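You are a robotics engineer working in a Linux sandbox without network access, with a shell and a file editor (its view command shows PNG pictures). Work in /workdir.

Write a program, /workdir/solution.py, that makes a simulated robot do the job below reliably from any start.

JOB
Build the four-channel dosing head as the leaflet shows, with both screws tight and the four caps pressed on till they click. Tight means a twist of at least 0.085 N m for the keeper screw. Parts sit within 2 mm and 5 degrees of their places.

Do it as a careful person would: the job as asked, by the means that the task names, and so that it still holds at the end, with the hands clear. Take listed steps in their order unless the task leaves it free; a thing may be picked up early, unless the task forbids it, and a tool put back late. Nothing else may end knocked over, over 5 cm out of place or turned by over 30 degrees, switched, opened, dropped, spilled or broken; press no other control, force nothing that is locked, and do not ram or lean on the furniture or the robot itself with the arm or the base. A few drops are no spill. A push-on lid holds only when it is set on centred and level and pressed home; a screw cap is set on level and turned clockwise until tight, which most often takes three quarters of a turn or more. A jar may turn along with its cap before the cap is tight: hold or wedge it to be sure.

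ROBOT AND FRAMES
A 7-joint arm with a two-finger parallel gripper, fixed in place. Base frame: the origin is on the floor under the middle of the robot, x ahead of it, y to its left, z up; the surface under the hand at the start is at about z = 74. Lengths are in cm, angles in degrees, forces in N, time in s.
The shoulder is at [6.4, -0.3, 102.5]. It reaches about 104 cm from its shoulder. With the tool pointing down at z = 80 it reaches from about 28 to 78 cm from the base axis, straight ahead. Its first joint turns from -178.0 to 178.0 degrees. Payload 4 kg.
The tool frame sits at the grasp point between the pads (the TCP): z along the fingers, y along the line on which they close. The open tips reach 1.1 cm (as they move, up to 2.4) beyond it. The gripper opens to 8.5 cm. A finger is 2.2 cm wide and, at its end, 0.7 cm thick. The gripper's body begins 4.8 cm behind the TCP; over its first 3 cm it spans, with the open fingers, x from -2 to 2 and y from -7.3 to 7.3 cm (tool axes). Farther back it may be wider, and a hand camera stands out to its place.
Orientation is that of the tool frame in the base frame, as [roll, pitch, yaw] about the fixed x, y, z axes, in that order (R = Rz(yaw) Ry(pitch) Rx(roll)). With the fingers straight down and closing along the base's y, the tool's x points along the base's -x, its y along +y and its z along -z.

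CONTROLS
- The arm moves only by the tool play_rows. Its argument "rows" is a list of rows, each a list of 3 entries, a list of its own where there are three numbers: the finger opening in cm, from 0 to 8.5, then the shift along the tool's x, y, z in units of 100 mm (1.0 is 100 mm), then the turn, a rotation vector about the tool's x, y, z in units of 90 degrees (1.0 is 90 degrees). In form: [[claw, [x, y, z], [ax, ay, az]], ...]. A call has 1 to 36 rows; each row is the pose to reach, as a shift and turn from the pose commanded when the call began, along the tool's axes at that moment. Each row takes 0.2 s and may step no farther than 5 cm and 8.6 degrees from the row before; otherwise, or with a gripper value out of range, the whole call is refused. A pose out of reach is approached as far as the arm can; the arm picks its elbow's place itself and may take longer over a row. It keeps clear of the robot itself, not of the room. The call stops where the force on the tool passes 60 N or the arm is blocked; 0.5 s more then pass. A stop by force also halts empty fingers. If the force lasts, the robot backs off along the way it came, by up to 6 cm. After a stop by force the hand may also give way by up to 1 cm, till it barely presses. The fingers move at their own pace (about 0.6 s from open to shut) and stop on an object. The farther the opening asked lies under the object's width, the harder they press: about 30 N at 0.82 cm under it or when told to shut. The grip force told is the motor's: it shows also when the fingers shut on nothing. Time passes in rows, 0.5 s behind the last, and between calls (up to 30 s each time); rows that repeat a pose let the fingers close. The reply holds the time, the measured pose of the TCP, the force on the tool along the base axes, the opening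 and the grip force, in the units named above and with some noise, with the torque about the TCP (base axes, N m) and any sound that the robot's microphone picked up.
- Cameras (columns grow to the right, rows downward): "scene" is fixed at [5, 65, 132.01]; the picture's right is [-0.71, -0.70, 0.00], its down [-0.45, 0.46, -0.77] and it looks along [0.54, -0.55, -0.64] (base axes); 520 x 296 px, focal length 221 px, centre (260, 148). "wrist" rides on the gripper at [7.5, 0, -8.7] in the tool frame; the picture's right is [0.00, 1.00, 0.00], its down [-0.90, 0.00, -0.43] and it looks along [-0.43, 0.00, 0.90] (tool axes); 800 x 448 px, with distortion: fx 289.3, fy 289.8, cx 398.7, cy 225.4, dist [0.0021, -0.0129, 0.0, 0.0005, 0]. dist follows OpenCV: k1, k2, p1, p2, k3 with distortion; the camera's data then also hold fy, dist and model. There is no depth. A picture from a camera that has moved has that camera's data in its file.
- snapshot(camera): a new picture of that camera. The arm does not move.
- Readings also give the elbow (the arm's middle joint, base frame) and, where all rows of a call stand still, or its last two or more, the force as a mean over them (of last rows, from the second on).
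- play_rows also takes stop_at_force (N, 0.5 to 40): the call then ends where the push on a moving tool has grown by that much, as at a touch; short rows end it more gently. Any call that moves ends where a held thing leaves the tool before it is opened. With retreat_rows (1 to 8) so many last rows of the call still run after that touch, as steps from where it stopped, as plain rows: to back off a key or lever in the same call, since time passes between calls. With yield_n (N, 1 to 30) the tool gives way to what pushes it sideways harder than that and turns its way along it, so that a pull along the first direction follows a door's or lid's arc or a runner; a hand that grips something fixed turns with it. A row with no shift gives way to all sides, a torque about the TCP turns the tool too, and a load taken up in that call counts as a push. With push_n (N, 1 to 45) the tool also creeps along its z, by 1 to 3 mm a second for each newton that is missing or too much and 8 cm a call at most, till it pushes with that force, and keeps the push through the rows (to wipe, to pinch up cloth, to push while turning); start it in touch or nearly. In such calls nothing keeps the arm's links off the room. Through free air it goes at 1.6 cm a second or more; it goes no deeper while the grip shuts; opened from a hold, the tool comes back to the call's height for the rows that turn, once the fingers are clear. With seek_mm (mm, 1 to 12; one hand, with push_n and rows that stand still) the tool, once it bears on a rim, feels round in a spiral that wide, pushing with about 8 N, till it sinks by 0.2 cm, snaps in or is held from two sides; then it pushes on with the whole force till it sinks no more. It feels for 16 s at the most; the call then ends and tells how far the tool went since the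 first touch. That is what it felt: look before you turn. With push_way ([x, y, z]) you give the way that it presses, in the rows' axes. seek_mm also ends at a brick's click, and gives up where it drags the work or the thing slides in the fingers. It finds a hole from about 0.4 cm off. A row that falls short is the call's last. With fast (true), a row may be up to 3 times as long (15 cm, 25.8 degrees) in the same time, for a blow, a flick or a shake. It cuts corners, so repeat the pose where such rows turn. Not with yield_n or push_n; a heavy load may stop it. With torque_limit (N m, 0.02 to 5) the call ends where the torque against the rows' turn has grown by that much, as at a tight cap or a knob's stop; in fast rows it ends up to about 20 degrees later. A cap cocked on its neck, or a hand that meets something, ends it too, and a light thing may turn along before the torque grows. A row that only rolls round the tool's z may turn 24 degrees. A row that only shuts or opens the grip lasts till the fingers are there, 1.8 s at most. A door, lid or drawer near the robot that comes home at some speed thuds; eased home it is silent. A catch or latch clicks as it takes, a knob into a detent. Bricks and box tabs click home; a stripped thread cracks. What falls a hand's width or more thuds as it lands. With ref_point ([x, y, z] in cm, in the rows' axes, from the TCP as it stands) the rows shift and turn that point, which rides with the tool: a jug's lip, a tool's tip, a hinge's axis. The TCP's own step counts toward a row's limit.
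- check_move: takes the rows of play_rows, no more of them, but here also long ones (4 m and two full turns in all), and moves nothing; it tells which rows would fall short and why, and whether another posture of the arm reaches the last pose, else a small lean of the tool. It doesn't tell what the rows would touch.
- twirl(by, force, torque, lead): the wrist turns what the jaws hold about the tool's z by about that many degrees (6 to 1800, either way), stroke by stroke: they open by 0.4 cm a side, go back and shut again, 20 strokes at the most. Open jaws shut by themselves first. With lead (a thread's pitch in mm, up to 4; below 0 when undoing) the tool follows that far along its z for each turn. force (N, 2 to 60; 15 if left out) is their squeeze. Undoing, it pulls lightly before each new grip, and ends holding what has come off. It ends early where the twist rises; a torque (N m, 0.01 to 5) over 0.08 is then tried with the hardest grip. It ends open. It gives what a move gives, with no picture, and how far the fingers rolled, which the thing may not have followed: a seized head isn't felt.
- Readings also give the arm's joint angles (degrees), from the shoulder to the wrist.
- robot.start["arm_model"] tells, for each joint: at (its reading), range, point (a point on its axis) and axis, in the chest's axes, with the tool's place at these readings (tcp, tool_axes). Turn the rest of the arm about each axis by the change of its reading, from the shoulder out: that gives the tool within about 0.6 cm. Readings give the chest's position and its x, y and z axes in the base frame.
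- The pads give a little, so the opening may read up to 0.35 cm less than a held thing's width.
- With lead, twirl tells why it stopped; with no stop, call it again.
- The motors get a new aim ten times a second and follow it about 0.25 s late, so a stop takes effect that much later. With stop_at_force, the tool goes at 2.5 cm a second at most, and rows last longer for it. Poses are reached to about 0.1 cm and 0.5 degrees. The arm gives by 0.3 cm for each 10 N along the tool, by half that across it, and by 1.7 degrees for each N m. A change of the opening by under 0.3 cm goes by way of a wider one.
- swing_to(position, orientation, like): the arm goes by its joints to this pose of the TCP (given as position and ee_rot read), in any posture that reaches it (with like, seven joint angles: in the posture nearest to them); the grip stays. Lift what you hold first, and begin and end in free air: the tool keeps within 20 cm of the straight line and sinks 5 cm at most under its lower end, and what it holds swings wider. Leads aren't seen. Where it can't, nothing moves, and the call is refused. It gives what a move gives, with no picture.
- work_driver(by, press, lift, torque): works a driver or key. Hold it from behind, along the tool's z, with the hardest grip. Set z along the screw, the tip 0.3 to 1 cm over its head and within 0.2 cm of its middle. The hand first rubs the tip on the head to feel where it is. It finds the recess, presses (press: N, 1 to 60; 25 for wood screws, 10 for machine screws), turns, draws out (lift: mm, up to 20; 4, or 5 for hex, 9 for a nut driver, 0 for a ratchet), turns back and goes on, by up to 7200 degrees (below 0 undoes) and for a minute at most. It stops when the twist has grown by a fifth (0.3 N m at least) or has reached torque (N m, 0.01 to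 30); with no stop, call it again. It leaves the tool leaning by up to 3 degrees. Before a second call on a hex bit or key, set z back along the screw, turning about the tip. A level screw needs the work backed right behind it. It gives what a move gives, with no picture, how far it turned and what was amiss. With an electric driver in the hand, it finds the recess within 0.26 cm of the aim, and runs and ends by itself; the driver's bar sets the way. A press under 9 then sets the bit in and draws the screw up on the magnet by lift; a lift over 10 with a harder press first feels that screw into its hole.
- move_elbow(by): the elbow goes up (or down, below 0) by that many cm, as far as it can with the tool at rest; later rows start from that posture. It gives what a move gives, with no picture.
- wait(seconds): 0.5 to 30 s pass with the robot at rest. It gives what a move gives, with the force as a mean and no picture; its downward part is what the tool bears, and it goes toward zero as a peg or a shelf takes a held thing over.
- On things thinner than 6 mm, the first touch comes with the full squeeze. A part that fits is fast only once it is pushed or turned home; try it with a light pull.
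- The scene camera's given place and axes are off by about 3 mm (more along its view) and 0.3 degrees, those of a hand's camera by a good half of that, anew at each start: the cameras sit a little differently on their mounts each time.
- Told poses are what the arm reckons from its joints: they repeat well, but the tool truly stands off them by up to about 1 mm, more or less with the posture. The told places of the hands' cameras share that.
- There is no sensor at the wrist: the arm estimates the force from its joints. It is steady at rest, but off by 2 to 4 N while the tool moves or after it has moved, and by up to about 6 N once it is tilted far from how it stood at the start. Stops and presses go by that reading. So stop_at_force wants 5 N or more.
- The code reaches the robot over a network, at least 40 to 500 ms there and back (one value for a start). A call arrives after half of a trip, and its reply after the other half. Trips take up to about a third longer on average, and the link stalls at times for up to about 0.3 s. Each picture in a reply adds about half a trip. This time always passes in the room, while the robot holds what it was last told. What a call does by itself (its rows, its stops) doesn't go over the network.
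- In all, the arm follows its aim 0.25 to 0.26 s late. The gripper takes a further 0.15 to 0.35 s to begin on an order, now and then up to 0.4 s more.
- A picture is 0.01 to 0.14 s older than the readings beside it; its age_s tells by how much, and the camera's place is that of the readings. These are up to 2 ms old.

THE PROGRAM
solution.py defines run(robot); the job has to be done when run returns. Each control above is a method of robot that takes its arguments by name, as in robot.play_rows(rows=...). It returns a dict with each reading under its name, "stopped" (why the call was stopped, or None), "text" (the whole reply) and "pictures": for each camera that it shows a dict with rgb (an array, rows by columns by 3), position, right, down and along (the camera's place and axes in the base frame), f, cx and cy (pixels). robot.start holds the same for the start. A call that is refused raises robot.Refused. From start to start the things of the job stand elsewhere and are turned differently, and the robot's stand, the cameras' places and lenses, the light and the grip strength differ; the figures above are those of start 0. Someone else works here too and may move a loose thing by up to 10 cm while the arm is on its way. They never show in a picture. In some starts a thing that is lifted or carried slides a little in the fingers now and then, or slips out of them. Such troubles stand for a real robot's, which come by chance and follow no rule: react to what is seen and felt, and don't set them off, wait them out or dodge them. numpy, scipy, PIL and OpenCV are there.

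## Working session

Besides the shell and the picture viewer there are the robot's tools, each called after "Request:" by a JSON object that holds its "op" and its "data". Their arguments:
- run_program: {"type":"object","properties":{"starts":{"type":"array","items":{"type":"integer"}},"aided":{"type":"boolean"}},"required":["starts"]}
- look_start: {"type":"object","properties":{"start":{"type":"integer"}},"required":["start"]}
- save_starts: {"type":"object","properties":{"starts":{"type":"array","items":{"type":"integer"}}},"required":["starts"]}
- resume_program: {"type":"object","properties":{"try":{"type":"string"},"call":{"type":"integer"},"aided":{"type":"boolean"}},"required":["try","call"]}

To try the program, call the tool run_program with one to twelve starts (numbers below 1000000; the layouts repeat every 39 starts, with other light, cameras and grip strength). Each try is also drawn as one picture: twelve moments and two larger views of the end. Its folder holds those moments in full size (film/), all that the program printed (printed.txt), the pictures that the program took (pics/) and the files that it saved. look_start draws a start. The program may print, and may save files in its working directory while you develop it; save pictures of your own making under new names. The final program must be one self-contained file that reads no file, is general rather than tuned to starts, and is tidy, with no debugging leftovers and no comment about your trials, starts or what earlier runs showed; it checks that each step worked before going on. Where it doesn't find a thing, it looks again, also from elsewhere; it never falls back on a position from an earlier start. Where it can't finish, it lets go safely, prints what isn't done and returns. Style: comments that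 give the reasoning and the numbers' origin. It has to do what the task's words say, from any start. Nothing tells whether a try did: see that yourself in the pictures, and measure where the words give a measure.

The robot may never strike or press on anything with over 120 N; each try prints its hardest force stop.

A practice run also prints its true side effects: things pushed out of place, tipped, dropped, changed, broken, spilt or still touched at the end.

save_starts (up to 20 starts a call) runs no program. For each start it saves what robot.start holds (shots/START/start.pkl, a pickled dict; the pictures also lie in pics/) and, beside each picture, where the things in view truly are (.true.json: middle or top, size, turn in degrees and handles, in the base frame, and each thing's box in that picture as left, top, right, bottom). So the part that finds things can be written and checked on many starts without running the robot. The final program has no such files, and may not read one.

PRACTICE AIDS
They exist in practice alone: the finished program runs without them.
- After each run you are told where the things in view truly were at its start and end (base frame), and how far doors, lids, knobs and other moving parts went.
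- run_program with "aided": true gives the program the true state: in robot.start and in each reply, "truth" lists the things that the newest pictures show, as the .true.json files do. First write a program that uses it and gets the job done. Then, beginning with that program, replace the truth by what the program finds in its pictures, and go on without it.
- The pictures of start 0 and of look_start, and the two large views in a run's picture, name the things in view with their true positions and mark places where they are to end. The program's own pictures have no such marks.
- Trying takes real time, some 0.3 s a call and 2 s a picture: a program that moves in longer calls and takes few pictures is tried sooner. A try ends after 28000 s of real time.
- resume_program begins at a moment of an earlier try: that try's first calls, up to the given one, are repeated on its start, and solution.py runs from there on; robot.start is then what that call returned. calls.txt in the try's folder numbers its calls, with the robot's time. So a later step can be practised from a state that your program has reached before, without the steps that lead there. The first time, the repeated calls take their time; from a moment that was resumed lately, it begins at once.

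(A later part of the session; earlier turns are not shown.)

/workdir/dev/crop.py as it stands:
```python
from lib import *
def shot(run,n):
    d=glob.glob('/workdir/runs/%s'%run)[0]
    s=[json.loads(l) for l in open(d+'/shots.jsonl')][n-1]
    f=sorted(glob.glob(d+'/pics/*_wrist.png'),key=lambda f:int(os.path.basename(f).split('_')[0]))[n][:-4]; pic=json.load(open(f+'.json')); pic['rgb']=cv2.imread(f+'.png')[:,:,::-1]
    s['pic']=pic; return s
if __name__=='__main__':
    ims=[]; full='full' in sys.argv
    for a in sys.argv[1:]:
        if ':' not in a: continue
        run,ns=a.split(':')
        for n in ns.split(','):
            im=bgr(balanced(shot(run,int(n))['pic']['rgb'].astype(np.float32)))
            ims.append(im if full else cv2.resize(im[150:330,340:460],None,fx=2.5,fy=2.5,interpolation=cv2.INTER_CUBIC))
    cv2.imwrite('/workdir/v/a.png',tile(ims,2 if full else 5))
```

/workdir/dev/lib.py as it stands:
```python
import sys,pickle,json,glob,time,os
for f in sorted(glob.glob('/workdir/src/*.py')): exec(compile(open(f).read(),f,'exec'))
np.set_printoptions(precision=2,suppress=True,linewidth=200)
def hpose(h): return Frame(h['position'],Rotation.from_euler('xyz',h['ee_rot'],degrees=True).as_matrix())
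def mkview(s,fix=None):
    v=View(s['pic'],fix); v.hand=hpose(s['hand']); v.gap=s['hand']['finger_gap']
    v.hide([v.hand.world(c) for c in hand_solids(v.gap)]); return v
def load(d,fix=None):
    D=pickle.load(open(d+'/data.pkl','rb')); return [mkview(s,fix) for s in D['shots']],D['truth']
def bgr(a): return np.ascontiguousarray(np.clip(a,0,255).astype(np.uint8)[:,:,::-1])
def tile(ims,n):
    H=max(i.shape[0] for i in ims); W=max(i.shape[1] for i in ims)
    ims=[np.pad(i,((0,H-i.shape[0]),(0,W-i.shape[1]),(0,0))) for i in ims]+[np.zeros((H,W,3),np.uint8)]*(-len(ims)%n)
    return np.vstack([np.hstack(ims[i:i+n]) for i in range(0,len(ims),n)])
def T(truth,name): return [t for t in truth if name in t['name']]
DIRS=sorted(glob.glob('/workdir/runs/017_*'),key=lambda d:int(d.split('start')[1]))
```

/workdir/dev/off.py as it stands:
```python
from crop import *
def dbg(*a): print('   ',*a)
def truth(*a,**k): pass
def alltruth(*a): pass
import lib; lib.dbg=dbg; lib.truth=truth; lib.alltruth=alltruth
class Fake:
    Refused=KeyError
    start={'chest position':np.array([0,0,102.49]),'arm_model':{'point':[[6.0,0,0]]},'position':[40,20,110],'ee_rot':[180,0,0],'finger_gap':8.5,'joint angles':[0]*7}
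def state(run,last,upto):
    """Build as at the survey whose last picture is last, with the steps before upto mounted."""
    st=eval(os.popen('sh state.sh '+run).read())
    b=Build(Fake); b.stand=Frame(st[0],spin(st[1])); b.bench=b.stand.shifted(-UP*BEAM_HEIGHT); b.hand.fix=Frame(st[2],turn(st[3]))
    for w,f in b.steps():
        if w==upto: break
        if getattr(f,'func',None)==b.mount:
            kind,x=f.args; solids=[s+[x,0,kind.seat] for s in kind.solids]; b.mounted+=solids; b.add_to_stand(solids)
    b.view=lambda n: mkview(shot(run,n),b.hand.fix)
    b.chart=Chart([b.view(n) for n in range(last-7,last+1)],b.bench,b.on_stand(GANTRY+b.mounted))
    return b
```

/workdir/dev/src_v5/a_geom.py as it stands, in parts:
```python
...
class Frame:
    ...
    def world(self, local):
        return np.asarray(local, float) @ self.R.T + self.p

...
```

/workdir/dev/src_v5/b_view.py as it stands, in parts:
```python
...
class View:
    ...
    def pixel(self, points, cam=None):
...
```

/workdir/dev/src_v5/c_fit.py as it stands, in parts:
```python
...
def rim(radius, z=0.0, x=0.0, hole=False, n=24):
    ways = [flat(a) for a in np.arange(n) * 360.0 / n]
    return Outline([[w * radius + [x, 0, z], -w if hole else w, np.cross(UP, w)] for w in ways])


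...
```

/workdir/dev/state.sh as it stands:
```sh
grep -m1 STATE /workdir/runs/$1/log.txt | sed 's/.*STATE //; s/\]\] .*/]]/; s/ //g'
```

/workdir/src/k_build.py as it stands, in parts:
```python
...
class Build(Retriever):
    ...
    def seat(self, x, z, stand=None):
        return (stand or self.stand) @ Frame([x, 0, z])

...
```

Request:
{"op": "run_program", "data": {"starts": [101,110,111,112,113,114,115,116,117,118]}}

```text
start 101: the program ran to its end; ended at 2827 s after 719 calls; force stops 0; side effects: none; picture: runs/028_start101/film.png
truly, at the start (base frame, cm): wide syringe barrel middle [57.7, 27.2, 78.2], turned -75.0 degrees; wide plunger middle [60.0, -22.9, 78.6], turned -55.0 degrees; narrow syringe barrel middle [55.7, 34.5, 78.2], turned -75.0 degrees; narrow plunger middle [55.6, -16.6, 78.6], turned -55.0 degrees; narrow syringe barrel middle [56.7, 30.9, 78.2], turned -75.0 degrees; narrow plunger middle [57.8, -19.8, 78.6], turned -55.0 degrees; wide syringe barrel middle [58.7, 23.5, 78.2], turned -75.0 degrees; wide plunger middle [62.2, -26.0, 78.6], turned -55.0 degrees; keeper plate middle [44.2, 32.7, 74.9], turned 103.0 degrees; drive bar middle [35.8, 1.5, 75.7], turned -76.0 degrees; retaining cap middle [58.7, -33.7, 74.7], turned -108.0 degrees; retaining cap middle [44.6, -31.4, 74.7], turned -82.0 degrees; retaining cap middle [35.0, -22.6, 74.7], turned 158.0 degrees; retaining cap middle [29.5, -3.7, 74.7], turned 70.0 degrees; keeper screw middle [44.8, -8.6, 75.0], turned -113.0 degrees; keeper screw middle [34.2, -13.2, 75.0], turned -164.0 degrees
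truly, at the end (base frame, cm): keeper plate middle [48.5, 5.0, 83.8], turned 89.0 degrees; drive bar middle [48.4, 5.0, 86.6], turned -90.0 degrees; retaining cap middle [48.5, 6.5, 87.9], turned 23.0 degrees; retaining cap middle [48.4, 0.6, 87.9], turned 37.0 degrees; retaining cap middle [48.5, 9.5, 87.9], turned -88.0 degrees; retaining cap middle [48.5, 3.5, 87.9], turned -101.0 degrees; head stand middle [48.5, 5.0, 81.8], turned -90.0 degrees; green hex driver middle [44.9, -21.7, 79.7], turned 10.0 degrees; plate rest middle [35.8, 1.5, 74.6], turned -76.0 degrees; screw holder middle [44.3, -17.8, 75.7], turned -79.0 degrees; plunger holder middle [58.9, -21.3, 75.9], turned -55.0 degrees; leaflet middle [80.2, 7.6, 87.3], turned -88.0 degrees; plate rest middle [47.1, 27.5, 74.6], turned -91.0 degrees; barrel holder middle [57.1, 29.0, 76.5], turned -75.0 degrees
Trying again: the part slipped out of the fingers
Trying again: the fingers do not get down beside the hex driver

start 110: the program ran to its end; ended at 1073 s after 314 calls; force stops 0; side effects: none; picture: runs/028_start110/film.png
truly, at the start (base frame, cm): wide syringe barrel middle [30.8, 67.3, 78.2], turned -49.0 degrees; wide plunger middle [68.5, 31.2, 78.6], turned -68.0 degrees; narrow syringe barrel middle [25.8, 73.0, 78.2], turned -49.0 degrees; narrow syringe barrel middle [28.3, 70.1, 78.2], turned -49.0 degrees; wide syringe barrel middle [33.4, 64.4, 78.2], turned -49.0 degrees; wide plunger middle [70.0, 27.6, 78.6], turned -68.0 degrees; keeper plate middle [14.5, 48.7, 74.3], turned -24.0 degrees; drive bar middle [39.2, 30.2, 75.7], turned -49.0 degrees; retaining cap middle [71.2, 7.7, 74.7], turned 108.0 degrees; retaining cap middle [21.8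, 43.5, 74.7], turned 163.0 degrees; retaining cap middle [37.7, 19.2, 74.7], turned 128.0 degrees; retaining cap middle [32.0, 24.9, 74.7], turned -161.0 degrees; keeper screw middle [42.4, 19.4, 75.0], turned -147.0 degrees; plate rest middle [24.4, 56.2, 74.6], turned -45.0 degrees
truly, at the end (base frame, cm): wide syringe barrel middle [44.6, 38.2, 81.0], turned -139.0 degrees; wide plunger middle [68.5, 31.2, 78.6], turned -68.0 degrees; narrow syringe barrel middle [40.4, 42.4, 81.0], turned 26.0 degrees; narrow plunger middle [65.6, 38.2, 78.6], turned -68.0 degrees; narrow syringe barrel middle [42.4, 40.4, 81.0], turned -104.0 degrees; narrow plunger middle [67.1, 34.7, 78.6], turned -68.0 degrees; wide plunger middle [70.0, 27.6, 78.6], turned -68.0 degrees; keeper plate middle [51.5, 62.4, 74.3], turned -39.0 degrees; drive bar middle [39.2, 30.2, 75.7], turned -49.0 degrees; retaining cap middle [71.2, 7.7, 74.7], turned 108.0 degrees; retaining cap middle [37.7, 19.2, 74.7], turned 128.0 degrees; retaining cap middle [32.0, 24.9, 74.7], turned -161.0 degrees; keeper screw middle [42.4, 19.4, 75.0], turned -147.0 degrees; keeper screw middle [42.5, 13.1, 75.0], turned 56.0 degrees; green hex driver middle [62.3, 20.7, 79.7], turned 58.0 degrees; plunger holder middle [67.8, 32.9, 75.9], turned -68.0 degrees
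Trying again: the part slipped out of the fingers
Trying again: the fingers missed the keeper plate
Trying again: the fingers missed the keeper plate
Trying again: the fingers missed the keeper plate
Trying again: the fingers missed the keeper plate
Stopped because no keeper plate can be found that the hand could take. Not done: keeper plate, screw 1, screw 2, tightening, plunger 1, plunger 2, plunger 3, plunger 4, drive bar, cap 1, cap 2, cap 3, cap 4.

start 111: the program ran to its end; ended at 2177 s after 626 calls; force stops 0; side effects: none; picture: runs/028_start111/film.png
truly, at the start (base frame, cm): wide syringe barrel middle [55.0, 9.9, 78.2], turned -91.0 degrees; wide plunger middle [62.4, -37.0, 78.6], turned -96.0 degrees; narrow syringe barrel middle [55.2, 17.5, 78.2], turned -91.0 degrees; narrow plunger middle [63.2, -29.5, 78.6], turned -96.0 degrees; narrow syringe barrel middle [55.1, 13.7, 78.2], turned -91.0 degrees; narrow plunger middle [62.8, -33.3, 78.6], turned -96.0 degrees; wide syringe barrel middle [54.9, 6.1, 78.2], turned -91.0 degrees; wide plunger middle [62.0, -40.8, 78.6], turned -96.0 degrees; keeper plate middle [42.0, 4.0, 74.3], turned -5.0 degrees; drive bar middle [34.6, -16.7, 75.7], turned -89.0 degrees; retaining cap middle [64.3, -15.0, 74.7], turned -55.0 degrees; retaining cap middle [39.2, -32.3, 74.7], turned 69.0 degrees; retaining cap middle [62.8, -46.3, 74.7], turned -33.0 degrees; retaining cap middle [38.0, -38.0, 74.7], turned -2.0 degrees; keeper screw middle [58.0, -15.8, 75.0], turned -108.0 degrees; keeper screw middle [39.4, -23.7, 75.0], turned -92.0 degrees
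truly, at the end (base frame, cm): keeper plate middle [48.6, -10.0, 83.8], turned -90.0 degrees; drive bar middle [48.6, -10.0, 86.6], turned -90.0 degrees; retaining cap middle [48.5, -5.5, 87.9], turned -82.0 degrees; retaining cap middle [48.6, -8.5, 87.9], turned 48.0 degrees; retaining cap middle [48.6, -11.5, 87.9], turned -18.0 degrees; retaining cap middle [48.6, -14.5, 87.9], turned -28.0 degrees; head stand middle [48.5, -10.0, 81.8], turned -90.0 degrees; green hex driver middle [51.1, -34.4, 79.7], turned 6.0 degrees; plate rest middle [34.5, -16.7, 74.6], turned -89.0 degrees; screw holder middle [50.5, -30.5, 75.7], turned -82.0 degrees; leaflet middle [79.7, -12.3, 87.3], turned -88.0 degrees; plunger holder middle [62.6, -35.1, 75.9], turned -96.0 degrees; barrel holder middle [55.0, 11.8, 76.5], turned -91.0 degrees; plate rest middle [47.0, 12.5, 74.6], turned -90.0 degrees
Trying again: the part slipped out of the fingers
Trying again: the part slipped out of the fingers

start 112: the program ran to its end; ended at 2127 s after 517 calls; force stops 0; side effects: none; picture: runs/028_start112/film.png
truly, at the start (base frame, cm): wide syringe barrel middle [52.6, 49.6, 78.2], turned -54.0 degrees; wide plunger middle [73.5, 19.3, 78.6], turned -43.0 degrees; narrow syringe barrel middle [48.1, 55.8, 78.2], turned -54.0 degrees; narrow plunger middle [67.9, 24.5, 78.6], turned -43.0 degrees; narrow syringe barrel middle [50.4, 52.7, 78.2], turned -54.0 degrees; narrow plunger middle [70.7, 21.9, 78.6], turned -43.0 degrees; wide syringe barrel middle [54.8, 46.5, 78.2], turned -54.0 degrees; wide plunger middle [76.3, 16.7, 78.6], turned -43.0 degrees; keeper plate middle [27.2, 42.5, 74.3], turned -30.0 degrees; drive bar middle [37.7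, 23.4, 75.7], turned -38.0 degrees; retaining cap middle [46.7, 14.6, 74.7], turned 139.0 degrees; retaining cap middle [75.4, 4.8, 74.7], turned 140.0 degrees; retaining cap middle [66.1, -0.1, 74.7], turned 122.0 degrees; retaining cap middle [49.3, 16.9, 74.7], turned -86.0 degrees; keeper screw middle [45.0, 24.0, 75.0], turned 33.0 degrees; green hex driver middle [60.7, 7.1, 79.7], turned 12.0 degrees
truly, at the end (base frame, cm): keeper plate middle [51.9, 30.7, 83.8], turned 135.0 degrees; drive bar middle [52.0, 30.8, 86.6], turned -45.0 degrees; retaining cap middle [53.1, 29.7, 87.9], turned 94.0 degrees; retaining cap middle [51.0, 31.8, 87.9], turned 115.0 degrees; retaining cap middle [55.2, 27.6, 87.9], turned 102.0 degrees; head stand middle [52.0, 30.8, 81.8], turned -45.0 degrees; green hex driver middle [60.8, 7.1, 79.7], turned 11.0 degrees; plunger holder middle [72.1, 20.6, 75.9], turned -43.0 degrees; screw holder middle [60.1, 11.0, 75.7], turned -78.0 degrees; plate rest middle [37.7, 23.3, 74.6], turned -38.0 degrees; barrel holder middle [51.4, 51.1, 76.5], turned -54.0 degrees; plate rest middle [35.0, 45.6, 74.6], turned -45.0 degrees; leaflet middle [71.0, 59.5, 87.3], turned -41.0 degrees
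Trying again: the driver does not take hold of the screw

start 113: the program ran to its end; ended at 1815 s after 490 calls; force stops 0; side effects: none; picture: runs/028_start113/film.png
truly, at the start (base frame, cm): wide syringe barrel middle [50.8, 57.2, 78.2], turned -56.0 degrees; wide plunger middle [73.8, 24.2, 78.6], turned -50.0 degrees; narrow syringe barrel middle [46.6, 63.5, 78.2], turned -56.0 degrees; narrow plunger middle [68.9, 30.0, 78.6], turned -50.0 degrees; narrow syringe barrel middle [48.7, 60.4, 78.2], turned -56.0 degrees; narrow plunger middle [71.4, 27.1, 78.6], turned -50.0 degrees; wide syringe barrel middle [53.0, 54.0, 78.2], turned -56.0 degrees; wide plunger middle [76.3, 21.3, 78.6], turned -50.0 degrees; keeper plate middle [31.6, 53.6, 75.1], turned 74.0 degrees; drive bar middle [38.9, 31.4, 75.7], turned -54.0 degrees; retaining cap middle [61.3, 12.4, 74.7], turned 27.0 degrees; retaining cap middle [62.6, 24.5, 74.7], turned 67.0 degrees; retaining cap middle [45.6, 20.5, 74.7], turned -48.0 degrees; retaining cap middle [50.2, 17.4, 74.7], turned 32.0 degrees; keeper screw middle [57.9, 15.6, 75.0], turned -155.0 degrees; green hex driver middle [69.7, 12.4, 79.7], turned 31.0 degrees
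truly, at the end (base frame, cm): keeper plate middle [52.0, 37.8, 83.8], turned -46.0 degrees; drive bar middle [52.0, 37.8, 86.6], turned 135.0 degrees; retaining cap middle [48.8, 41.0, 87.9], turned -39.0 degrees; retaining cap middle [53.1, 36.8, 87.9], turned 24.0 degrees; retaining cap middle [50.9, 38.9, 87.9], turned -108.0 degrees; retaining cap middle [55.2, 34.6, 87.9], turned -19.0 degrees; head stand middle [52.0, 37.8, 81.8], turned -45.0 degrees; green hex driver middle [69.7, 12.5, 79.7], turned 31.0 degrees; plate rest middle [38.8, 31.4, 74.6], turned -54.0 degrees; plunger holder middle [72.6, 25.6, 75.9], turned -50.0 degrees; barrel holder middle [49.8, 58.7, 76.5], turned -56.0 degrees; screw holder middle [67.8, 15.9, 75.7], turned -58.0 degrees; leaflet middle [71.3, 64.9, 87.3], turned -45.0 degrees; plate rest middle [35.0, 52.7, 74.6], turned -45.0 degrees

start 114: the program ran to its end; ended at 2168 s after 600 calls; force stops 0; side effects: none; picture: runs/028_start114/film.png
truly, at the start (base frame, cm): wide syringe barrel middle [41.0, 58.5, 78.2], turned -61.0 degrees; wide plunger middle [68.9, 30.9, 78.6], turned -46.0 degrees; narrow syringe barrel middle [37.2, 65.1, 78.2], turned -61.0 degrees; narrow plunger middle [63.7, 36.4, 78.6], turned -46.0 degrees; narrow syringe barrel middle [39.1, 61.8, 78.2], turned -61.0 degrees; narrow plunger middle [66.3, 33.6, 78.6], turned -46.0 degrees; wide syringe barrel middle [42.8, 55.2, 78.2], turned -61.0 degrees; wide plunger middle [71.5, 28.1, 78.6], turned -46.0 degrees; keeper plate middle [21.3, 53.8, 75.2], turned 51.0 degrees; drive bar middle [37.6, 29.2, 75.7], turned -27.0 degrees; retaining cap middle [84.1, 26.4, 74.7], turned 64.0 degrees; plate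 rest middle [27.9, 52.7, 74.6], turned -45.0 degrees; plate rest middle [37.6, 29.2, 74.6], turned -27.0 degrees; barrel holder middle [40.0, 60.1, 76.5], turned -61.0 degrees; head stand middle [44.9, 37.8, 81.8], turned -45.0 degrees
truly, at the end (base frame, cm): keeper plate middle [44.9, 37.8, 83.8], turned -46.0 degrees; drive bar middle [44.9, 37.8, 86.6], turned -45.0 degrees; retaining cap middle [43.9, 38.9, 87.9], turned -88.0 degrees; retaining cap middle [48.1, 34.6, 87.9], turned 149.0 degrees; retaining cap middle [46.0, 36.8, 87.9], turned 78.0 degrees; retaining cap middle [41.8, 41.0, 87.9], turned 139.0 degrees; head stand middle [44.9, 37.8, 81.8], turned -45.0 degrees; plate rest middle [37.6, 29.2, 74.6], turned -27.0 degrees; plunger holder middle [67.6, 32.3, 75.9], turned -46.0 degrees; screw holder middle [58.1, 18.0, 75.7], turned -65.0 degrees; barrel holder middle [40.0, 60.1, 76.5], turned -60.0 degrees; leaflet middle [60.5, 68.0, 87.3], turned -47.0 degrees
Trying again: a screw's head does not show
Trying again: a screw's head does not show
Trying again: a screw's head does not show
Trying again: a screw's head does not show
Trying again: a screw's head does not show
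Trying again: a screw's head does not show
Trying again: a screw's head does not show
Trying again: a screw's head does not show

start 115: the program ran to its end; ended at 2701 s after 682 calls; force stops 0; side effects: none; picture: runs/028_start115/film.png
truly, at the start (base frame, cm): wide syringe barrel middle [61.2, 14.0, 78.2], turned -57.0 degrees; wide plunger middle [56.3, -34.2, 78.6], turned -77.0 degrees; narrow syringe barrel middle [57.0, 20.4, 78.2], turned -57.0 degrees; narrow plunger middle [54.6, -26.8, 78.6], turned -77.0 degrees; narrow syringe barrel middle [59.1, 17.2, 78.2], turned -57.0 degrees; narrow plunger middle [55.5, -30.5, 78.6], turned -77.0 degrees; wide syringe barrel middle [63.3, 10.8, 78.2], turned -57.0 degrees; wide plunger middle [57.2, -37.9, 78.6], turned -77.0 degrees; keeper plate middle [37.1, 13.6, 74.3], turned -129.0 degrees; drive bar middle [35.6, -11.1, 75.7], turned -89.0 degrees; retaining cap middle [30.0, -14.1, 74.7], turned 133.0 degrees; retaining cap middle [41.3, -44.6, 74.7], turned -94.0 degrees; retaining cap middle [56.8, -11.2, 74.7], turned -75.0 degrees; retaining cap middle [60.9, -16.8, 74.7], turned -106.0 degrees; keeper screw middle [58.5, -52.0, 75.0], turned -31.0 degrees; keeper screw middle [62.4, -39.9, 75.0], turned 88.0 degrees
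truly, at the end (base frame, cm): keeper plate middle [48.5, -10.0, 83.8], turned 90.0 degrees; drive bar middle [48.5, -10.0, 86.6], turned -90.0 degrees; retaining cap middle [48.5, -8.5, 87.9], turned -137.0 degrees; retaining cap middle [48.5, -11.5, 87.9], turned -115.0 degrees; retaining cap middle [48.5, -5.5, 87.9], turned -140.0 degrees; retaining cap middle [48.5, -14.6, 87.9], turned -155.0 degrees; head stand middle [48.5, -10.0, 81.8], turned -90.0 degrees; green hex driver middle [35.5, -33.8, 79.7], turned 146.0 degrees; plate rest middle [33.6, -11.8, 74.6], turned -87.0 degrees; plunger holder middle [55.9, -32.3, 75.9], turned -77.0 degrees; screw holder middle [37.4, -30.3, 75.7], turned -122.0 degrees; leaflet middle [80.6, -22.3, 87.3], turned -81.0 degrees; plate rest middle [47.0, 12.5, 74.6], turned -90.0 degrees; barrel holder middle [60.2, 15.6, 76.5], turned -57.0 degrees
Trying again: the part slipped out of the fingers
Trying again: the part slipped out of the fingers

start 116: the program ran to its end; ended at 1787 s after 472 calls; force stops 0; side effects: none; picture: runs/028_start116/film.png
truly, at the start (base frame, cm): wide syringe barrel middle [31.9, 68.4, 78.2], turned -37.0 degrees; wide plunger middle [64.4, 28.7, 78.6], turned -64.0 degrees; narrow syringe barrel middle [25.8, 73.0, 78.2], turned -37.0 degrees; narrow plunger middle [61.0, 35.5, 78.6], turned -64.0 degrees; narrow syringe barrel middle [28.9, 70.7, 78.2], turned -37.0 degrees; narrow plunger middle [62.7, 32.1, 78.6], turned -64.0 degrees; wide syringe barrel middle [34.9, 66.1, 78.2], turned -37.0 degrees; wide plunger middle [66.1, 25.3, 78.6], turned -64.0 degrees; keeper plate middle [21.9, 61.6, 75.3], turned 151.0 degrees; drive bar middle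 [22.8, 45.2, 75.7], turned -41.0 degrees; retaining cap middle [49.5, 55.2, 74.7], turned 89.0 degrees; retaining cap middle [42.7, 29.1, 74.7], turned -18.0 degrees; retaining cap middle [48.1, 17.4, 74.7], turned -99.0 degrees; retaining cap middle [25.9, 32.4, 74.7], turned -179.0 degrees; keeper screw middle [30.6, 28.2, 75.0], turned 108.0 degrees; keeper screw middle [39.4, 22.9, 75.0], turned 4.0 degrees
truly, at the end (base frame, cm): keeper plate middle [37.8, 44.9, 83.8], turned -46.0 degrees; drive bar middle [37.9, 45.0, 86.6], turned -45.0 degrees; retaining cap middle [39.0, 43.9, 87.9], turned 110.0 degrees; retaining cap middle [36.8, 46.1, 87.9], turned 61.0 degrees; retaining cap middle [41.1, 41.8, 87.9], turned -39.0 degrees; retaining cap middle [34.7, 48.2, 87.9], turned -124.0 degrees; head stand middle [37.9, 45.0, 81.8], turned -45.0 degrees; green hex driver middle [56.2, 20.8, 79.7], turned 45.0 degrees; plate rest middle [22.8, 45.3, 74.6], turned -41.0 degrees; screw holder middle [53.4, 23.7, 75.7], turned -45.0 degrees; leaflet middle [63.4, 63.6, 87.3], turned -37.0 degrees; plunger holder middle [63.5, 30.4, 75.9], turned -64.0 degrees; plate rest middle [24.2, 58.4, 74.6], turned -53.0 degrees; barrel holder middle [30.4, 69.5, 76.5], turned -37.0 degrees

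start 117: the program ran to its end; ended at 2526 s after 604 calls; force stops 0; side effects: none; picture: runs/028_start117/film.png
truly, at the start (base frame, cm): wide syringe barrel middle [44.5, 50.9, 78.2], turned -50.0 degrees; wide plunger middle [71.5, 13.9, 78.6], turned -38.0 degrees; narrow syringe barrel middle [39.6, 56.7, 78.2], turned -50.0 degrees; narrow syringe barrel middle [42.0, 53.8, 78.2], turned -50.0 degrees; wide syringe barrel middle [46.9, 48.0, 78.2], turned -50.0 degrees; wide plunger middle [74.5, 11.6, 78.6], turned -38.0 degrees; keeper plate middle [22.4, 40.4, 74.3], turned -44.0 degrees; drive bar middle [32.7, 21.7, 75.7], turned -27.0 degrees; retaining cap middle [55.6, -1.2, 74.7], turned -174.0 degrees; retaining cap middle [52.3, 5.4, 74.7], turned 97.0 degrees; retaining cap middle [63.7, 28.9, 74.7], turned 117.0 degrees; retaining cap middle [43.4, 13.7, 74.7], turned 46.0 degrees; keeper screw middle [50.7, 42.1, 75.0], turned 21.0 degrees; keeper screw middle [63.2, 4.3, 75.0], turned -26.0 degrees; green hex driver middle [61.4, 11.3, 79.7], turned 42.0 degrees; screw holder middle [58.8, 14.3, 75.7], turned -48.0 degrees
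truly, at the end (base frame, cm): keeper plate middle [45.0, 30.8, 83.8], turned 134.0 degrees; drive bar middle [45.0, 30.8, 86.6], turned -45.0 degrees; retaining cap middle [41.9, 34.0, 87.9], turned 167.0 degrees; retaining cap middle [46.1, 29.8, 87.9], turned 81.0 degrees; retaining cap middle [48.2, 27.7, 87.9], turned 57.0 degrees; retaining cap middle [44.0, 32.0, 87.9], turned -3.0 degrees; head stand middle [45.0, 30.8, 81.8], turned -45.0 degrees; green hex driver middle [61.5, 11.5, 79.7], turned 42.0 degrees; plate rest middle [32.7, 21.8, 74.6], turned -27.0 degrees; screw holder middle [58.8, 14.3, 75.7], turned -49.0 degrees; leaflet middle [66.0, 53.3, 87.3], turned -41.0 degrees; barrel holder middle [43.3, 52.3, 76.5], turned -50.0 degrees; plunger holder middle [70.0, 15.1, 75.9], turned -38.0 degrees; plate rest middle [27.9, 45.6, 74.6], turned -45.0 degrees
Trying again: the driver does not take hold of the screw
Trying again: the driver does not take hold of the screw

start 118: the program ran to its end; ended at 1875 s after 523 calls; force stops 0; side effects: none; picture: runs/028_start118/film.png
truly, at the start (base frame, cm): wide syringe barrel middle [31.1, 69.1, 78.2], turned -55.0 degrees; wide plunger middle [65.0, 31.1, 78.6], turned -44.0 degrees; narrow syringe barrel middle [26.7, 75.3, 78.2], turned -55.0 degrees; narrow plunger middle [59.5, 36.4, 78.6], turned -44.0 degrees; narrow syringe barrel middle [28.9, 72.2, 78.2], turned -55.0 degrees; narrow plunger middle [62.3, 33.8, 78.6], turned -44.0 degrees; wide syringe barrel middle [33.2, 66.0, 78.2], turned -55.0 degrees; wide plunger middle [67.8, 28.5, 78.6], turned -44.0 degrees; keeper plate middle [17.7, 54.4, 74.6], turned -151.0 degrees; drive bar middle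 [27.8, 33.9, 75.7], turned -65.0 degrees; retaining cap middle [46.9, 12.3, 74.7], turned -111.0 degrees; retaining cap middle [44.8, 51.0, 74.7], turned -33.0 degrees; retaining cap middle [39.9, 22.4, 74.7], turned 46.0 degrees; retaining cap middle [51.9, 40.2, 74.7], turned 178.0 degrees; keeper screw middle [51.5, 54.7, 75.0], turned -37.0 degrees; keeper screw middle [40.7, 54.9, 75.0], turned 89.0 degrees
truly, at the end (base frame, cm): keeper plate middle [37.8, 44.9, 83.8], turned -45.0 degrees; drive bar middle [37.9, 44.9, 86.6], turned -45.0 degrees; retaining cap middle [36.9, 45.9, 87.9], turned -11.0 degrees; retaining cap middle [41.1, 41.7, 87.9], turned 37.0 degrees; retaining cap middle [39.0, 43.9, 87.9], turned 111.0 degrees; retaining cap middle [34.7, 48.1, 87.9], turned -93.0 degrees; head stand middle [37.8, 44.9, 81.8], turned -45.0 degrees; green hex driver middle [51.3, 26.0, 79.7], turned 44.0 degrees; screw holder middle [48.4, 28.8, 75.7], turned -46.0 degrees; plate rest middle [27.9, 33.9, 74.6], turned -65.0 degrees; plunger holder middle [63.7, 32.4, 75.9], turned -44.0 degrees; leaflet middle [62.2, 66.3, 87.3], turned -37.0 degrees; plate rest middle [20.9, 59.7, 74.6], turned -45.0 degrees; barrel holder middle [30.0, 70.6, 76.5], turned -55.0 degrees
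Trying again: the part slipped out of the fingers
```

```bash
cd /workdir; sed -n '/== mount keeper/,$p' runs/028_start110/log.txt | grep -v ALL | cut -c1-190 | head -60; python dev/drv.py '028_*' 2>&1 | head -2
```

```text
 291 c105 p25  == mount keeper plate 0
 291 c105 p25  grip (180, 0, 0.0) 0.26120413405670406
 302 c108 p26  above 0.96 [14.59 48.71 74.79] [ -0.2   1.3 -23.4] 
 310 c113 p27  gripped 2.99 [-0.   -0.    1.81] [2.5, 0.4, -0.5]
 311 c114 p27  yaw 0 0.16
 316 c115 p27     > play_rows heard: thud / stopped in row 19: the held thing left the tool; the commanded pose is now the measured one
 317 c116 p27  TROUBLE the part slipped out of the fingers [38.32 45.79 95.01] [40.7, 40.9, -27.1, 69.2, 17.8, 73.4, 70.9]
 351 c134 p35  leads [([50.5, 61.1, 76.1], 1.0), ([41.2, 66.8, 87.8], 0.6), ([42.5, 65.5, 88.8], 0.5), ([58.3, 50.2, 88.9], 0.48)] 0
 373 c140 p38  examined 0.83 3 [50.64 61.56 74.58] [-0.01  0.    1.  ] [0.8  0.83 0.54 0.74 0.68]
 373 c140 p38  grip None None
 373 c140 p38  snatch 13.2 (-47.1885938577712, array([21.3,  3.1,  0. ])) 3.25 [ 6.5  0.  -0.3] [ 0.32 -2.18  5.58] [ 41.  69.   0.  42. -21.  58. -79.]
 412 c144 p38  touched [-0.06  0.09  0.54]
 416 c146 p38  TROUBLE the fingers missed the keeper plate [56.14 56.38 77.57] [42.0, 69.3, 3.2, 41.1, -24.2, 60.1, -77.6]
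 451 c164 p46  leads [([50.5, 61.2, 76.1], 1.0), ([41.3, 66.8, 88.1], 0.61), ([58.3, 50.0, 88.9], 0.48), ([58.2, 49.9, 90.2], 0.47)] 0
 475 c170 p49  examined 0.75 3 [50.68 61.52 74.66] [0. 0. 1.] [0.75 0.75 0.5  0.67 0.  ]
 475 c170 p49  grip None None
 475 c170 p49  snatch 11.74 (133.4105609121937, array([26.4 ,  7.93,  0.  ])) 3.25 [ 6.5  0.  -0.3] [ 0.8  -2.66  5.32] [ 38.  71.   0.  41. -30.  61. 108.]
 511 c174 p49  touched [-0.08  0.07  0.33]
 514 c176 p49  TROUBLE the fingers missed the keeper plate [56.03 56.42 77.37] [31.1, 72.9, -25.3, 40.3, -1.7, 58.3, 97.4]
 549 c194 p57  leads [([50.3, 61.2, 76.1], 1.0), ([41.1, 66.8, 88.0], 0.6), ([52.9, 66.0, 79.9], 0.54), ([52.4, 67.6, 77.7], 0.51)] 0
 576 c200 p60  examined 0.89 3 [50.54 61.53 74.55] [-0.  0.  1.] [0.88 0.89 0.42 0.81 0.45]
 576 c200 p60  grip None None
 576 c200 p60  snatch 7.41 (-46.633602119356034, array([21.27,  3.31,  0.  ])) 3.33 [ 0.   0.  -0.3] [ 0.34 -2.18  5.58] [ 46.  68.   0.  45. -21.  55. -83.]
 622 c204 p60  touched [ 0.01 -0.13  0.46]
 625 c206 p60  TROUBLE the fingers missed the keeper plate [51.   60.26 77.43] [49.4, 67.2, 8.8, 46.5, -30.1, 56.1, -78.7]
 661 c224 p68  leads [([50.3, 61.2, 76.1], 1.0), ([41.1, 66.8, 87.9], 0.6), ([42.5, 65.5, 88.8], 0.5), ([53.0, 65.9, 80.2], 0.49)] 0
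 688 c230 p71  examined 0.91 3 [50.55 61.49 74.54] [0. 0. 1.] [0.91 0.91 0.42 0.83 0.42]
 688 c230 p71  grip None None
 688 c230 p71  snatch 7.53 (-31.24209236923429, array([ -2.18, -27.48,   0.  ])) 3.33 [ 0.   0.  -0.3] [-2.77  0.22  5.32] [  65.   72.    0.   40.   29.   62. -109.]
 738 c235 p71  TROUBLE the fingers missed the keeper plate [49.41 61.78 77.13] [75.0, 72.8, 34.1, 42.0, -7.7, 58.0, -94.4]
 775 c253 p79  leads [([51.1, 62.2, 76.1], 1.0), ([41.8, 67.5, 88.1], 0.6), ([53.2, 68.2, 78.2], 0.54), ([52.0, 68.3, 80.2], 0.51)] 0
 802 c259 p82  examined 0.9 3 [51.53 62.55 74.52] [0. 0. 1.] [0.9  0.85 0.47 0.79 0.64]
 802 c259 p82  grip None None
 847 c265 p85  examined 0.0 3 [45.52 38.85 83.85] [0. 0. 1.] [ 0.    0.    0.   -0.08 -0.08]
 902 c272 p88  examined 0.12 3 [43.6  65.89 74.58] [ 0. -0.  1.] [ 0.01  0.07  0.12  0.02 -0.07]
 952 c279 p91  examined 0.07 3 [52.54 66.4  75.47] [ 0.05 -1.    0.  ] [0.   0.07 0.05 0.   0.  ]
1014 c296 p99  leads [] 0
1014 c296 p99  grip None None
1057 c313 p107 leads [] 0
1057 c313 p107 grip None None
1057 c313 p107 GAVE UP no keeper plate can be found that the hand could take
fresh True Counter({'off': 32, 'N': 29, 'X': 22})
fresh False Counter({'off': 31, 'X': 16, 'N': 2})
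```

```bash
cd /workdir && sed -n '/== driver/,/== mount/p' runs/028_start114/log.txt | grep -v 'inspected' | cut -c1-170 | head -70
```

```text
 543 c201 p54  == driver
 543 c201 p54  grip (0, 0, 0.0) 0.0042790968634203305
 548 c203 p55  above 0.96 [59.57 14.32 85.07] [ 0.   0.  24.9] 
 559 c208 p56  gripped 1.79 [-0.04 -0.   -0.48] [-0.5, 0.6, 0.7]
 569 c214 p58  head 0.31 [6.63 0.31 2.  ] tip [ 0.09 -0.04 10.48]
 582 c218 p60  relocated 0.99 [-0.02 -0.02  0.  ] -0.07
 582 c218 p60  TROUBLE a screw's head does not show [ 44.34  38.52 103.35] [69.6, 36.4, 38.0, 63.8, -11.5, 84.8, -81.6]
 593 c224 p62  head 0.25 [6.66 0.27 2.  ] tip [ 0.08 -0.02 10.47]
 606 c228 p64  relocated 0.99 [-0.03 -0.02  0.  ] -0.08
 606 c228 p64  TROUBLE a screw's head does not show [ 44.2   38.57 103.41] [68.2, 35.3, 34.2, 64.5, -8.9, 83.6, -83.4]
 617 c234 p66  head 0.31 [6.79 0.18 2.  ] tip [ 0.04 -0.06 10.49]
 630 c238 p68  relocated 1.0 [-0.01 -0.01  0.  ] -0.06
 630 c238 p68  TROUBLE a screw's head does not show [ 44.3   38.57 103.41] [66.5, 35.3, 31.5, 63.7, -7.9, 84.3, -83.9]
 641 c244 p70  head 0.31 [6.65 0.29 2.  ] tip [ 0.05 -0.02 10.51]
 654 c248 p72  relocated 0.97 [-0.03 -0.02  0.  ] -0.06
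 654 c248 p72  TROUBLE a screw's head does not show [ 44.27  38.58 103.36] [65.8, 35.0, 29.8, 63.8, -6.6, 84.0, -85.0]
 665 c254 p74  head 0.25 [6.74 0.22 2.  ] tip [ 0.03  0.02 10.49]
 678 c258 p76  relocated 0.99 [-0.01 -0.02  0.  ] -0.11
 678 c258 p76  TROUBLE a screw's head does not show [ 44.24  38.53 103.45] [64.4, 34.6, 26.9, 63.8, -5.1, 83.9, -85.9]
 689 c264 p78  head 0.28 [6.8  0.22 2.  ] tip [ 0.03 -0.05 10.5 ]
 702 c268 p80  relocated 0.97 [-0.03 -0.03  0.  ] -0.03
 702 c268 p80  TROUBLE a screw's head does not show [ 44.3   38.61 103.37] [62.9, 34.6, 23.8, 63.3, -3.1, 84.1, -87.8]
 713 c274 p82  head 0.0 [6.9 0.  2. ] tip [ 0.05 -0.02 10.5 ]
 726 c278 p84  relocated 1.0 [ 0.01 -0.02  0.  ] -0.1
 726 c278 p84  TROUBLE a screw's head does not show [ 44.3   38.54 103.41] [61.4, 34.2, 21.1, 63.4, -1.8, 84.0, -88.3]
 737 c284 p86  head 0.31 [6.77 0.2  2.  ] tip [ 0.03 -0.03 10.48]
 750 c288 p88  relocated 0.75 [-0.01 -0.01  0.  ] 0.15
 750 c288 p88  TROUBLE a screw's head does not show [ 44.34  38.57 103.29] [60.1, 34.4, 18.3, 63.0, 0.0, 84.2, -89.7]
 766 c294 p90  head 0.75 [6.38 0.3  2.  ] tip [ 0.04 -0.04 10.46]
 794 c296 p90     > work_driver stopped: the bit climbs out: the screw is home, or wants a harder push
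 794 c296 p90  drive 6.9 the bit climbs out: the screw is home, or wants a harder push 149.0 0.0 [ 0.34  0.84 -0.75] [0.44 0.1  0.  ] [  56.   41.   38.   72.  -25.   76.
 809 c303 p92  head 0.78 [7.04 0.52 1.96] tip [ 0.   -0.03 10.35]
 859 c305 p92  drive 6.9 None 499.0 0.0 [ 0.57  1.6  -2.17] [1.25 0.41 0.  ] [ 15.  46. -43.  70.  29.  74. -46.]
 870 c311 p94  head 1.0 [ 6.89 -0.03  1.82] tip [ 0.03 -0.01 10.35]
 943 c314 p94  drive 6.9 None 251.0 251.0 [-0.04  0.01  0.22] [ 0.29 -0.77  0.  ] [  47.   36.   18.   74.  -11.   71. -174.]
 997 c316 p94  drive 6.9 None 171.0 422.0 [ 0.02  0.08 -0.  ] [ 0.57 -0.82  0.  ] [  40.   36.    5.   74.   -3.   70. -174.]
1013 c323 p96  head 1.0 [-6.9   0.01  2.  ] tip [ 0.03 -0.02 10.37]
1073 c325 p96  drive -6.9 None 655.0 655.0 [-0.02  0.02 -0.24] [ 0.52 -0.3   0.  ] [  51.   36.   -1.   73.    1.   70. -172.]
1127 c327 p96  drive -6.9 None 131.0 786.0 [-0.11 -0.03 -0.11] [ 0.48 -0.36  0.  ] [  58.   36.   11.   74.   -7.   70. -174.]
1189 c329 p96  drive -6.9 None 645.0 1431.0 [ 0.02 -0.12 -0.14] [ 0.54 -0.02  0.  ] [  50.   36.   -2.   73.    1.   70. -166.]
1203 c331 p96     > work_driver stopped: the twist has grown
1203 c331 p96  drive -6.9 TIGHT 136.0 1567.0 [-0.07 -0.09 -0.78] [0.4 0.8 0. ] [ 32.  42. -37.  72.  24.  74. -68.]
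1220 c333 p96  drive -6.9 None -199.0 -199.0 [ 0.1   0.08 -0.6 ] [ 0.26 -0.42  0.  ] [ 21.  56. -75.  72.  54.  87. 125.]
1236 c339 p98  head 1.0 [6.89 0.01 1.7 ] tip [ 0.07 -0.   10.39]
1299 c341 p98  drive 6.9 None 664.0 664.0 [-0.03 -0.   -0.02] [ 0.47 -1.04  0.  ] [  46.   36.   16.   74.  -10.   70. -170.]
1328 c343 p98     > work_driver stopped: the twist has grown
1328 c343 p98  drive 6.9 TIGHT 178.0 842.0 [-0.04  0.03 -0.7 ] [1. 0. 0.] [  30.   37.  -12.   74.    7.   69. -126.]
1343 c349 p100 head 1.0 [-6.89  0.03  1.56] tip [ 0.06 -0.02 10.37]
1407 c352 p100    > work_driver stopped: the twist has grown
1407 c352 p100 drive -6.9 TIGHT 44.0 44.0 [ 0.12 -0.12 -0.67] [-1.22  0.04  0.  ] [ 22.  55. -70.  70.  50.  87.  13.]
1420 c358 p102 head 1.0 [6.89 0.02 1.5 ] tip [ 0.06 -0.04 10.38]
1485 c360 p102    > work_driver stopped: the bit has found no recess
1485 c360 p102 drive 6.9 the bit has found no recess 0.0 0.0 [ 0.17 -0.05 -0.63] [-0.31 -0.85  0.  ] [  7.  56. -74.  72.  54.  87.  81.]
1499 c366 p104 head 1.0 [ 6.92 -0.05  1.5 ] tip [ 0.03 -0.04 10.38]
1564 c368 p104    > work_driver stopped: the bit has found no recess
1564 c368 p104 drive 6.9 the bit has found no recess 0.0 0.0 [-0.18  0.25 -0.28] [ 0.43 -1.32  0.  ] [  6.  62. -85.  73.  63.  94.  99.]
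1578 c374 p106 head 1.0 [ 6.9  -0.05  1.5 ] tip [ 0.02 -0.05 10.41]
1596 c378 p106    > work_driver stopped: the twist has grown
1596 c378 p106 drive 6.9 TIGHT 5.0 5.0 [-0.06 -0.22 -0.66] [-0.58  1.38  0.  ] [ 32.  39. -10.  71.   6.  73. -14.]
1598 c379 p106 yaw 0 0.0
1605 c383 p108 holster 1.0 [ 0.16  0.14 -7.7 ]
1621 c388 p108 down -0.16 False 0
1637 c393 p108 pressed -0.03 [-0.4, -2.6, 1.1] False 
1650 c397 p108 pressed -0.05 [-0.8, -0.8, 0.5] False 
1682 c415 p116 == mount blue plunger -4.5
```

```bash
cd /workdir/dev && python crop.py 028_start114:58,90 028_start110:36,37,38,59 full
```

```text
(no output)
```

View /workdir/v/a.png

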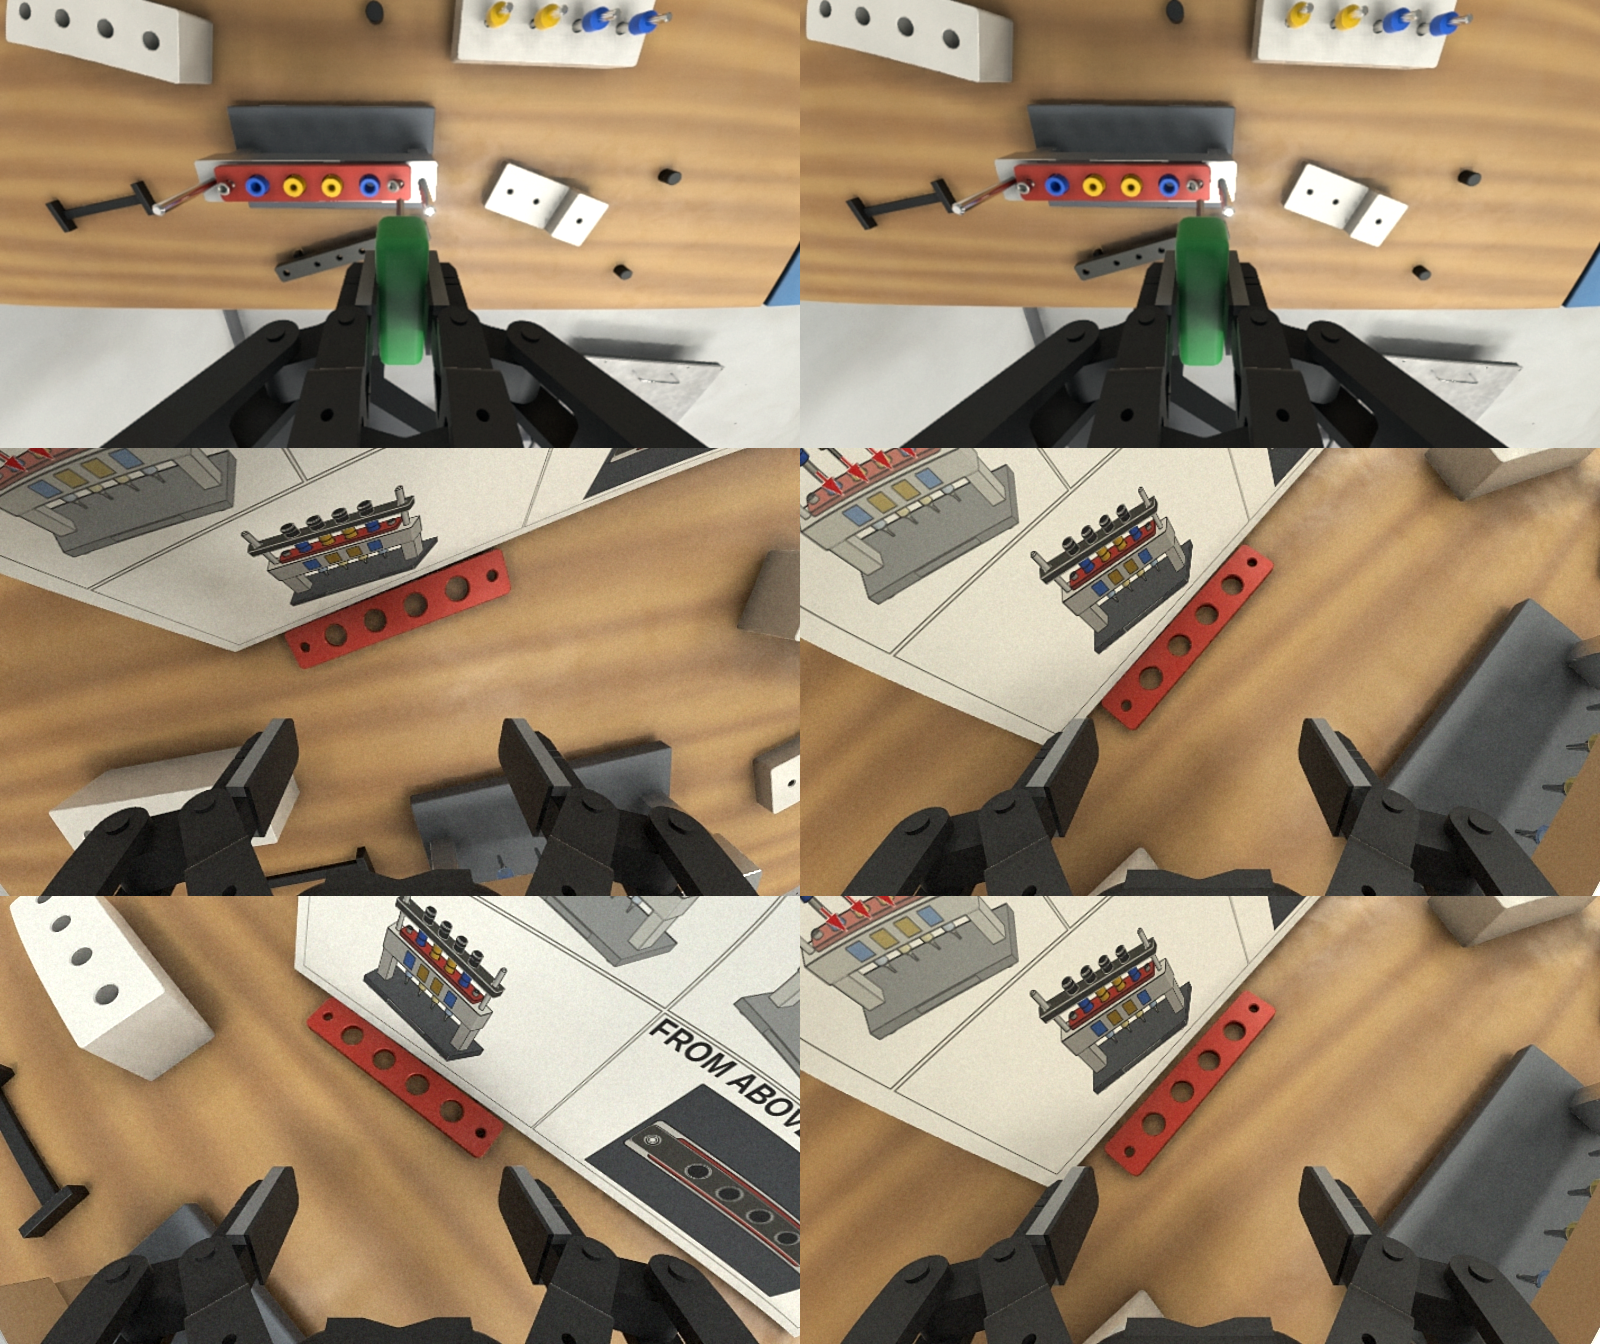

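```bash
cd /workdir/dev && cat > t33.py <<'E'
from off import *
b=state('028_start114',13,'tightening'); ims=[]
for n in (58,62,82,90,92,94,96,98):
    v=b.view(n); x=-6.9 if n==96 else 6.9
    h=b.seat(x,2.0); c=v.pixel(h.p); c0=np.rint(c).astype(int)-20
    im=cv2.resize(bgr(v.rgb)[c0[1]:c0[1]+40,c0[0]:c0[0]+40],None,fx=9,fy=9,interpolation=cv2.INTER_CUBIC)
    for p in v.pixel(h.world(rim(0.48).points)): cv2.circle(im,tuple(np.rint((p-c0+.5)*9).astype(int)),1,(0,255,0),-1)
    cv2.putText(im,str(n),(5,20),0,0.7,(255,0,0),2); ims.append(im)
cv2.imwrite('/workdir/v/a.png',tile(ims,4))
E
python t33.py; grep -A12 '== mount screw 6.9' ../runs/028_start114/log.txt | cut -c1-120
```

```text
 497 c183 p51  == mount screw 6.9
 497 c183 p51  grip (90, 20, 0.0) 3.505126151439997
 503 c185 p52  above 1.0 [66.45 12.87 76.17] [0. 0. 0.] 
 511 c190 p53  gripped 0.97 [0.16 0.   1.83] [-1.0, -1.5, 1.5]
 512 c191 p53  yaw 190 0.44
 519 c193 p54  stand 0.96 [-0.09  0.02  0.  ] 0.09
 529 c196 p54  down 0.2 True 0
 542 c200 p54  pressed 0.07 [0.3, 0.0, 0.7] False 
 543 c201 p54  == driver
 543 c201 p54  grip (0, 0, 0.0) 0.0042790968634203305
 548 c203 p55  above 0.96 [59.57 14.32 85.07] [ 0.   0.  24.9] 
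 559 c208 p56  gripped 1.79 [-0.04 -0.   -0.48] [-0.5, 0.6, 0.7]
 565 c211 p57  inspected 0.93 [-0.16  0.04 -0.18] [-0.  -1.4  0.1]
```

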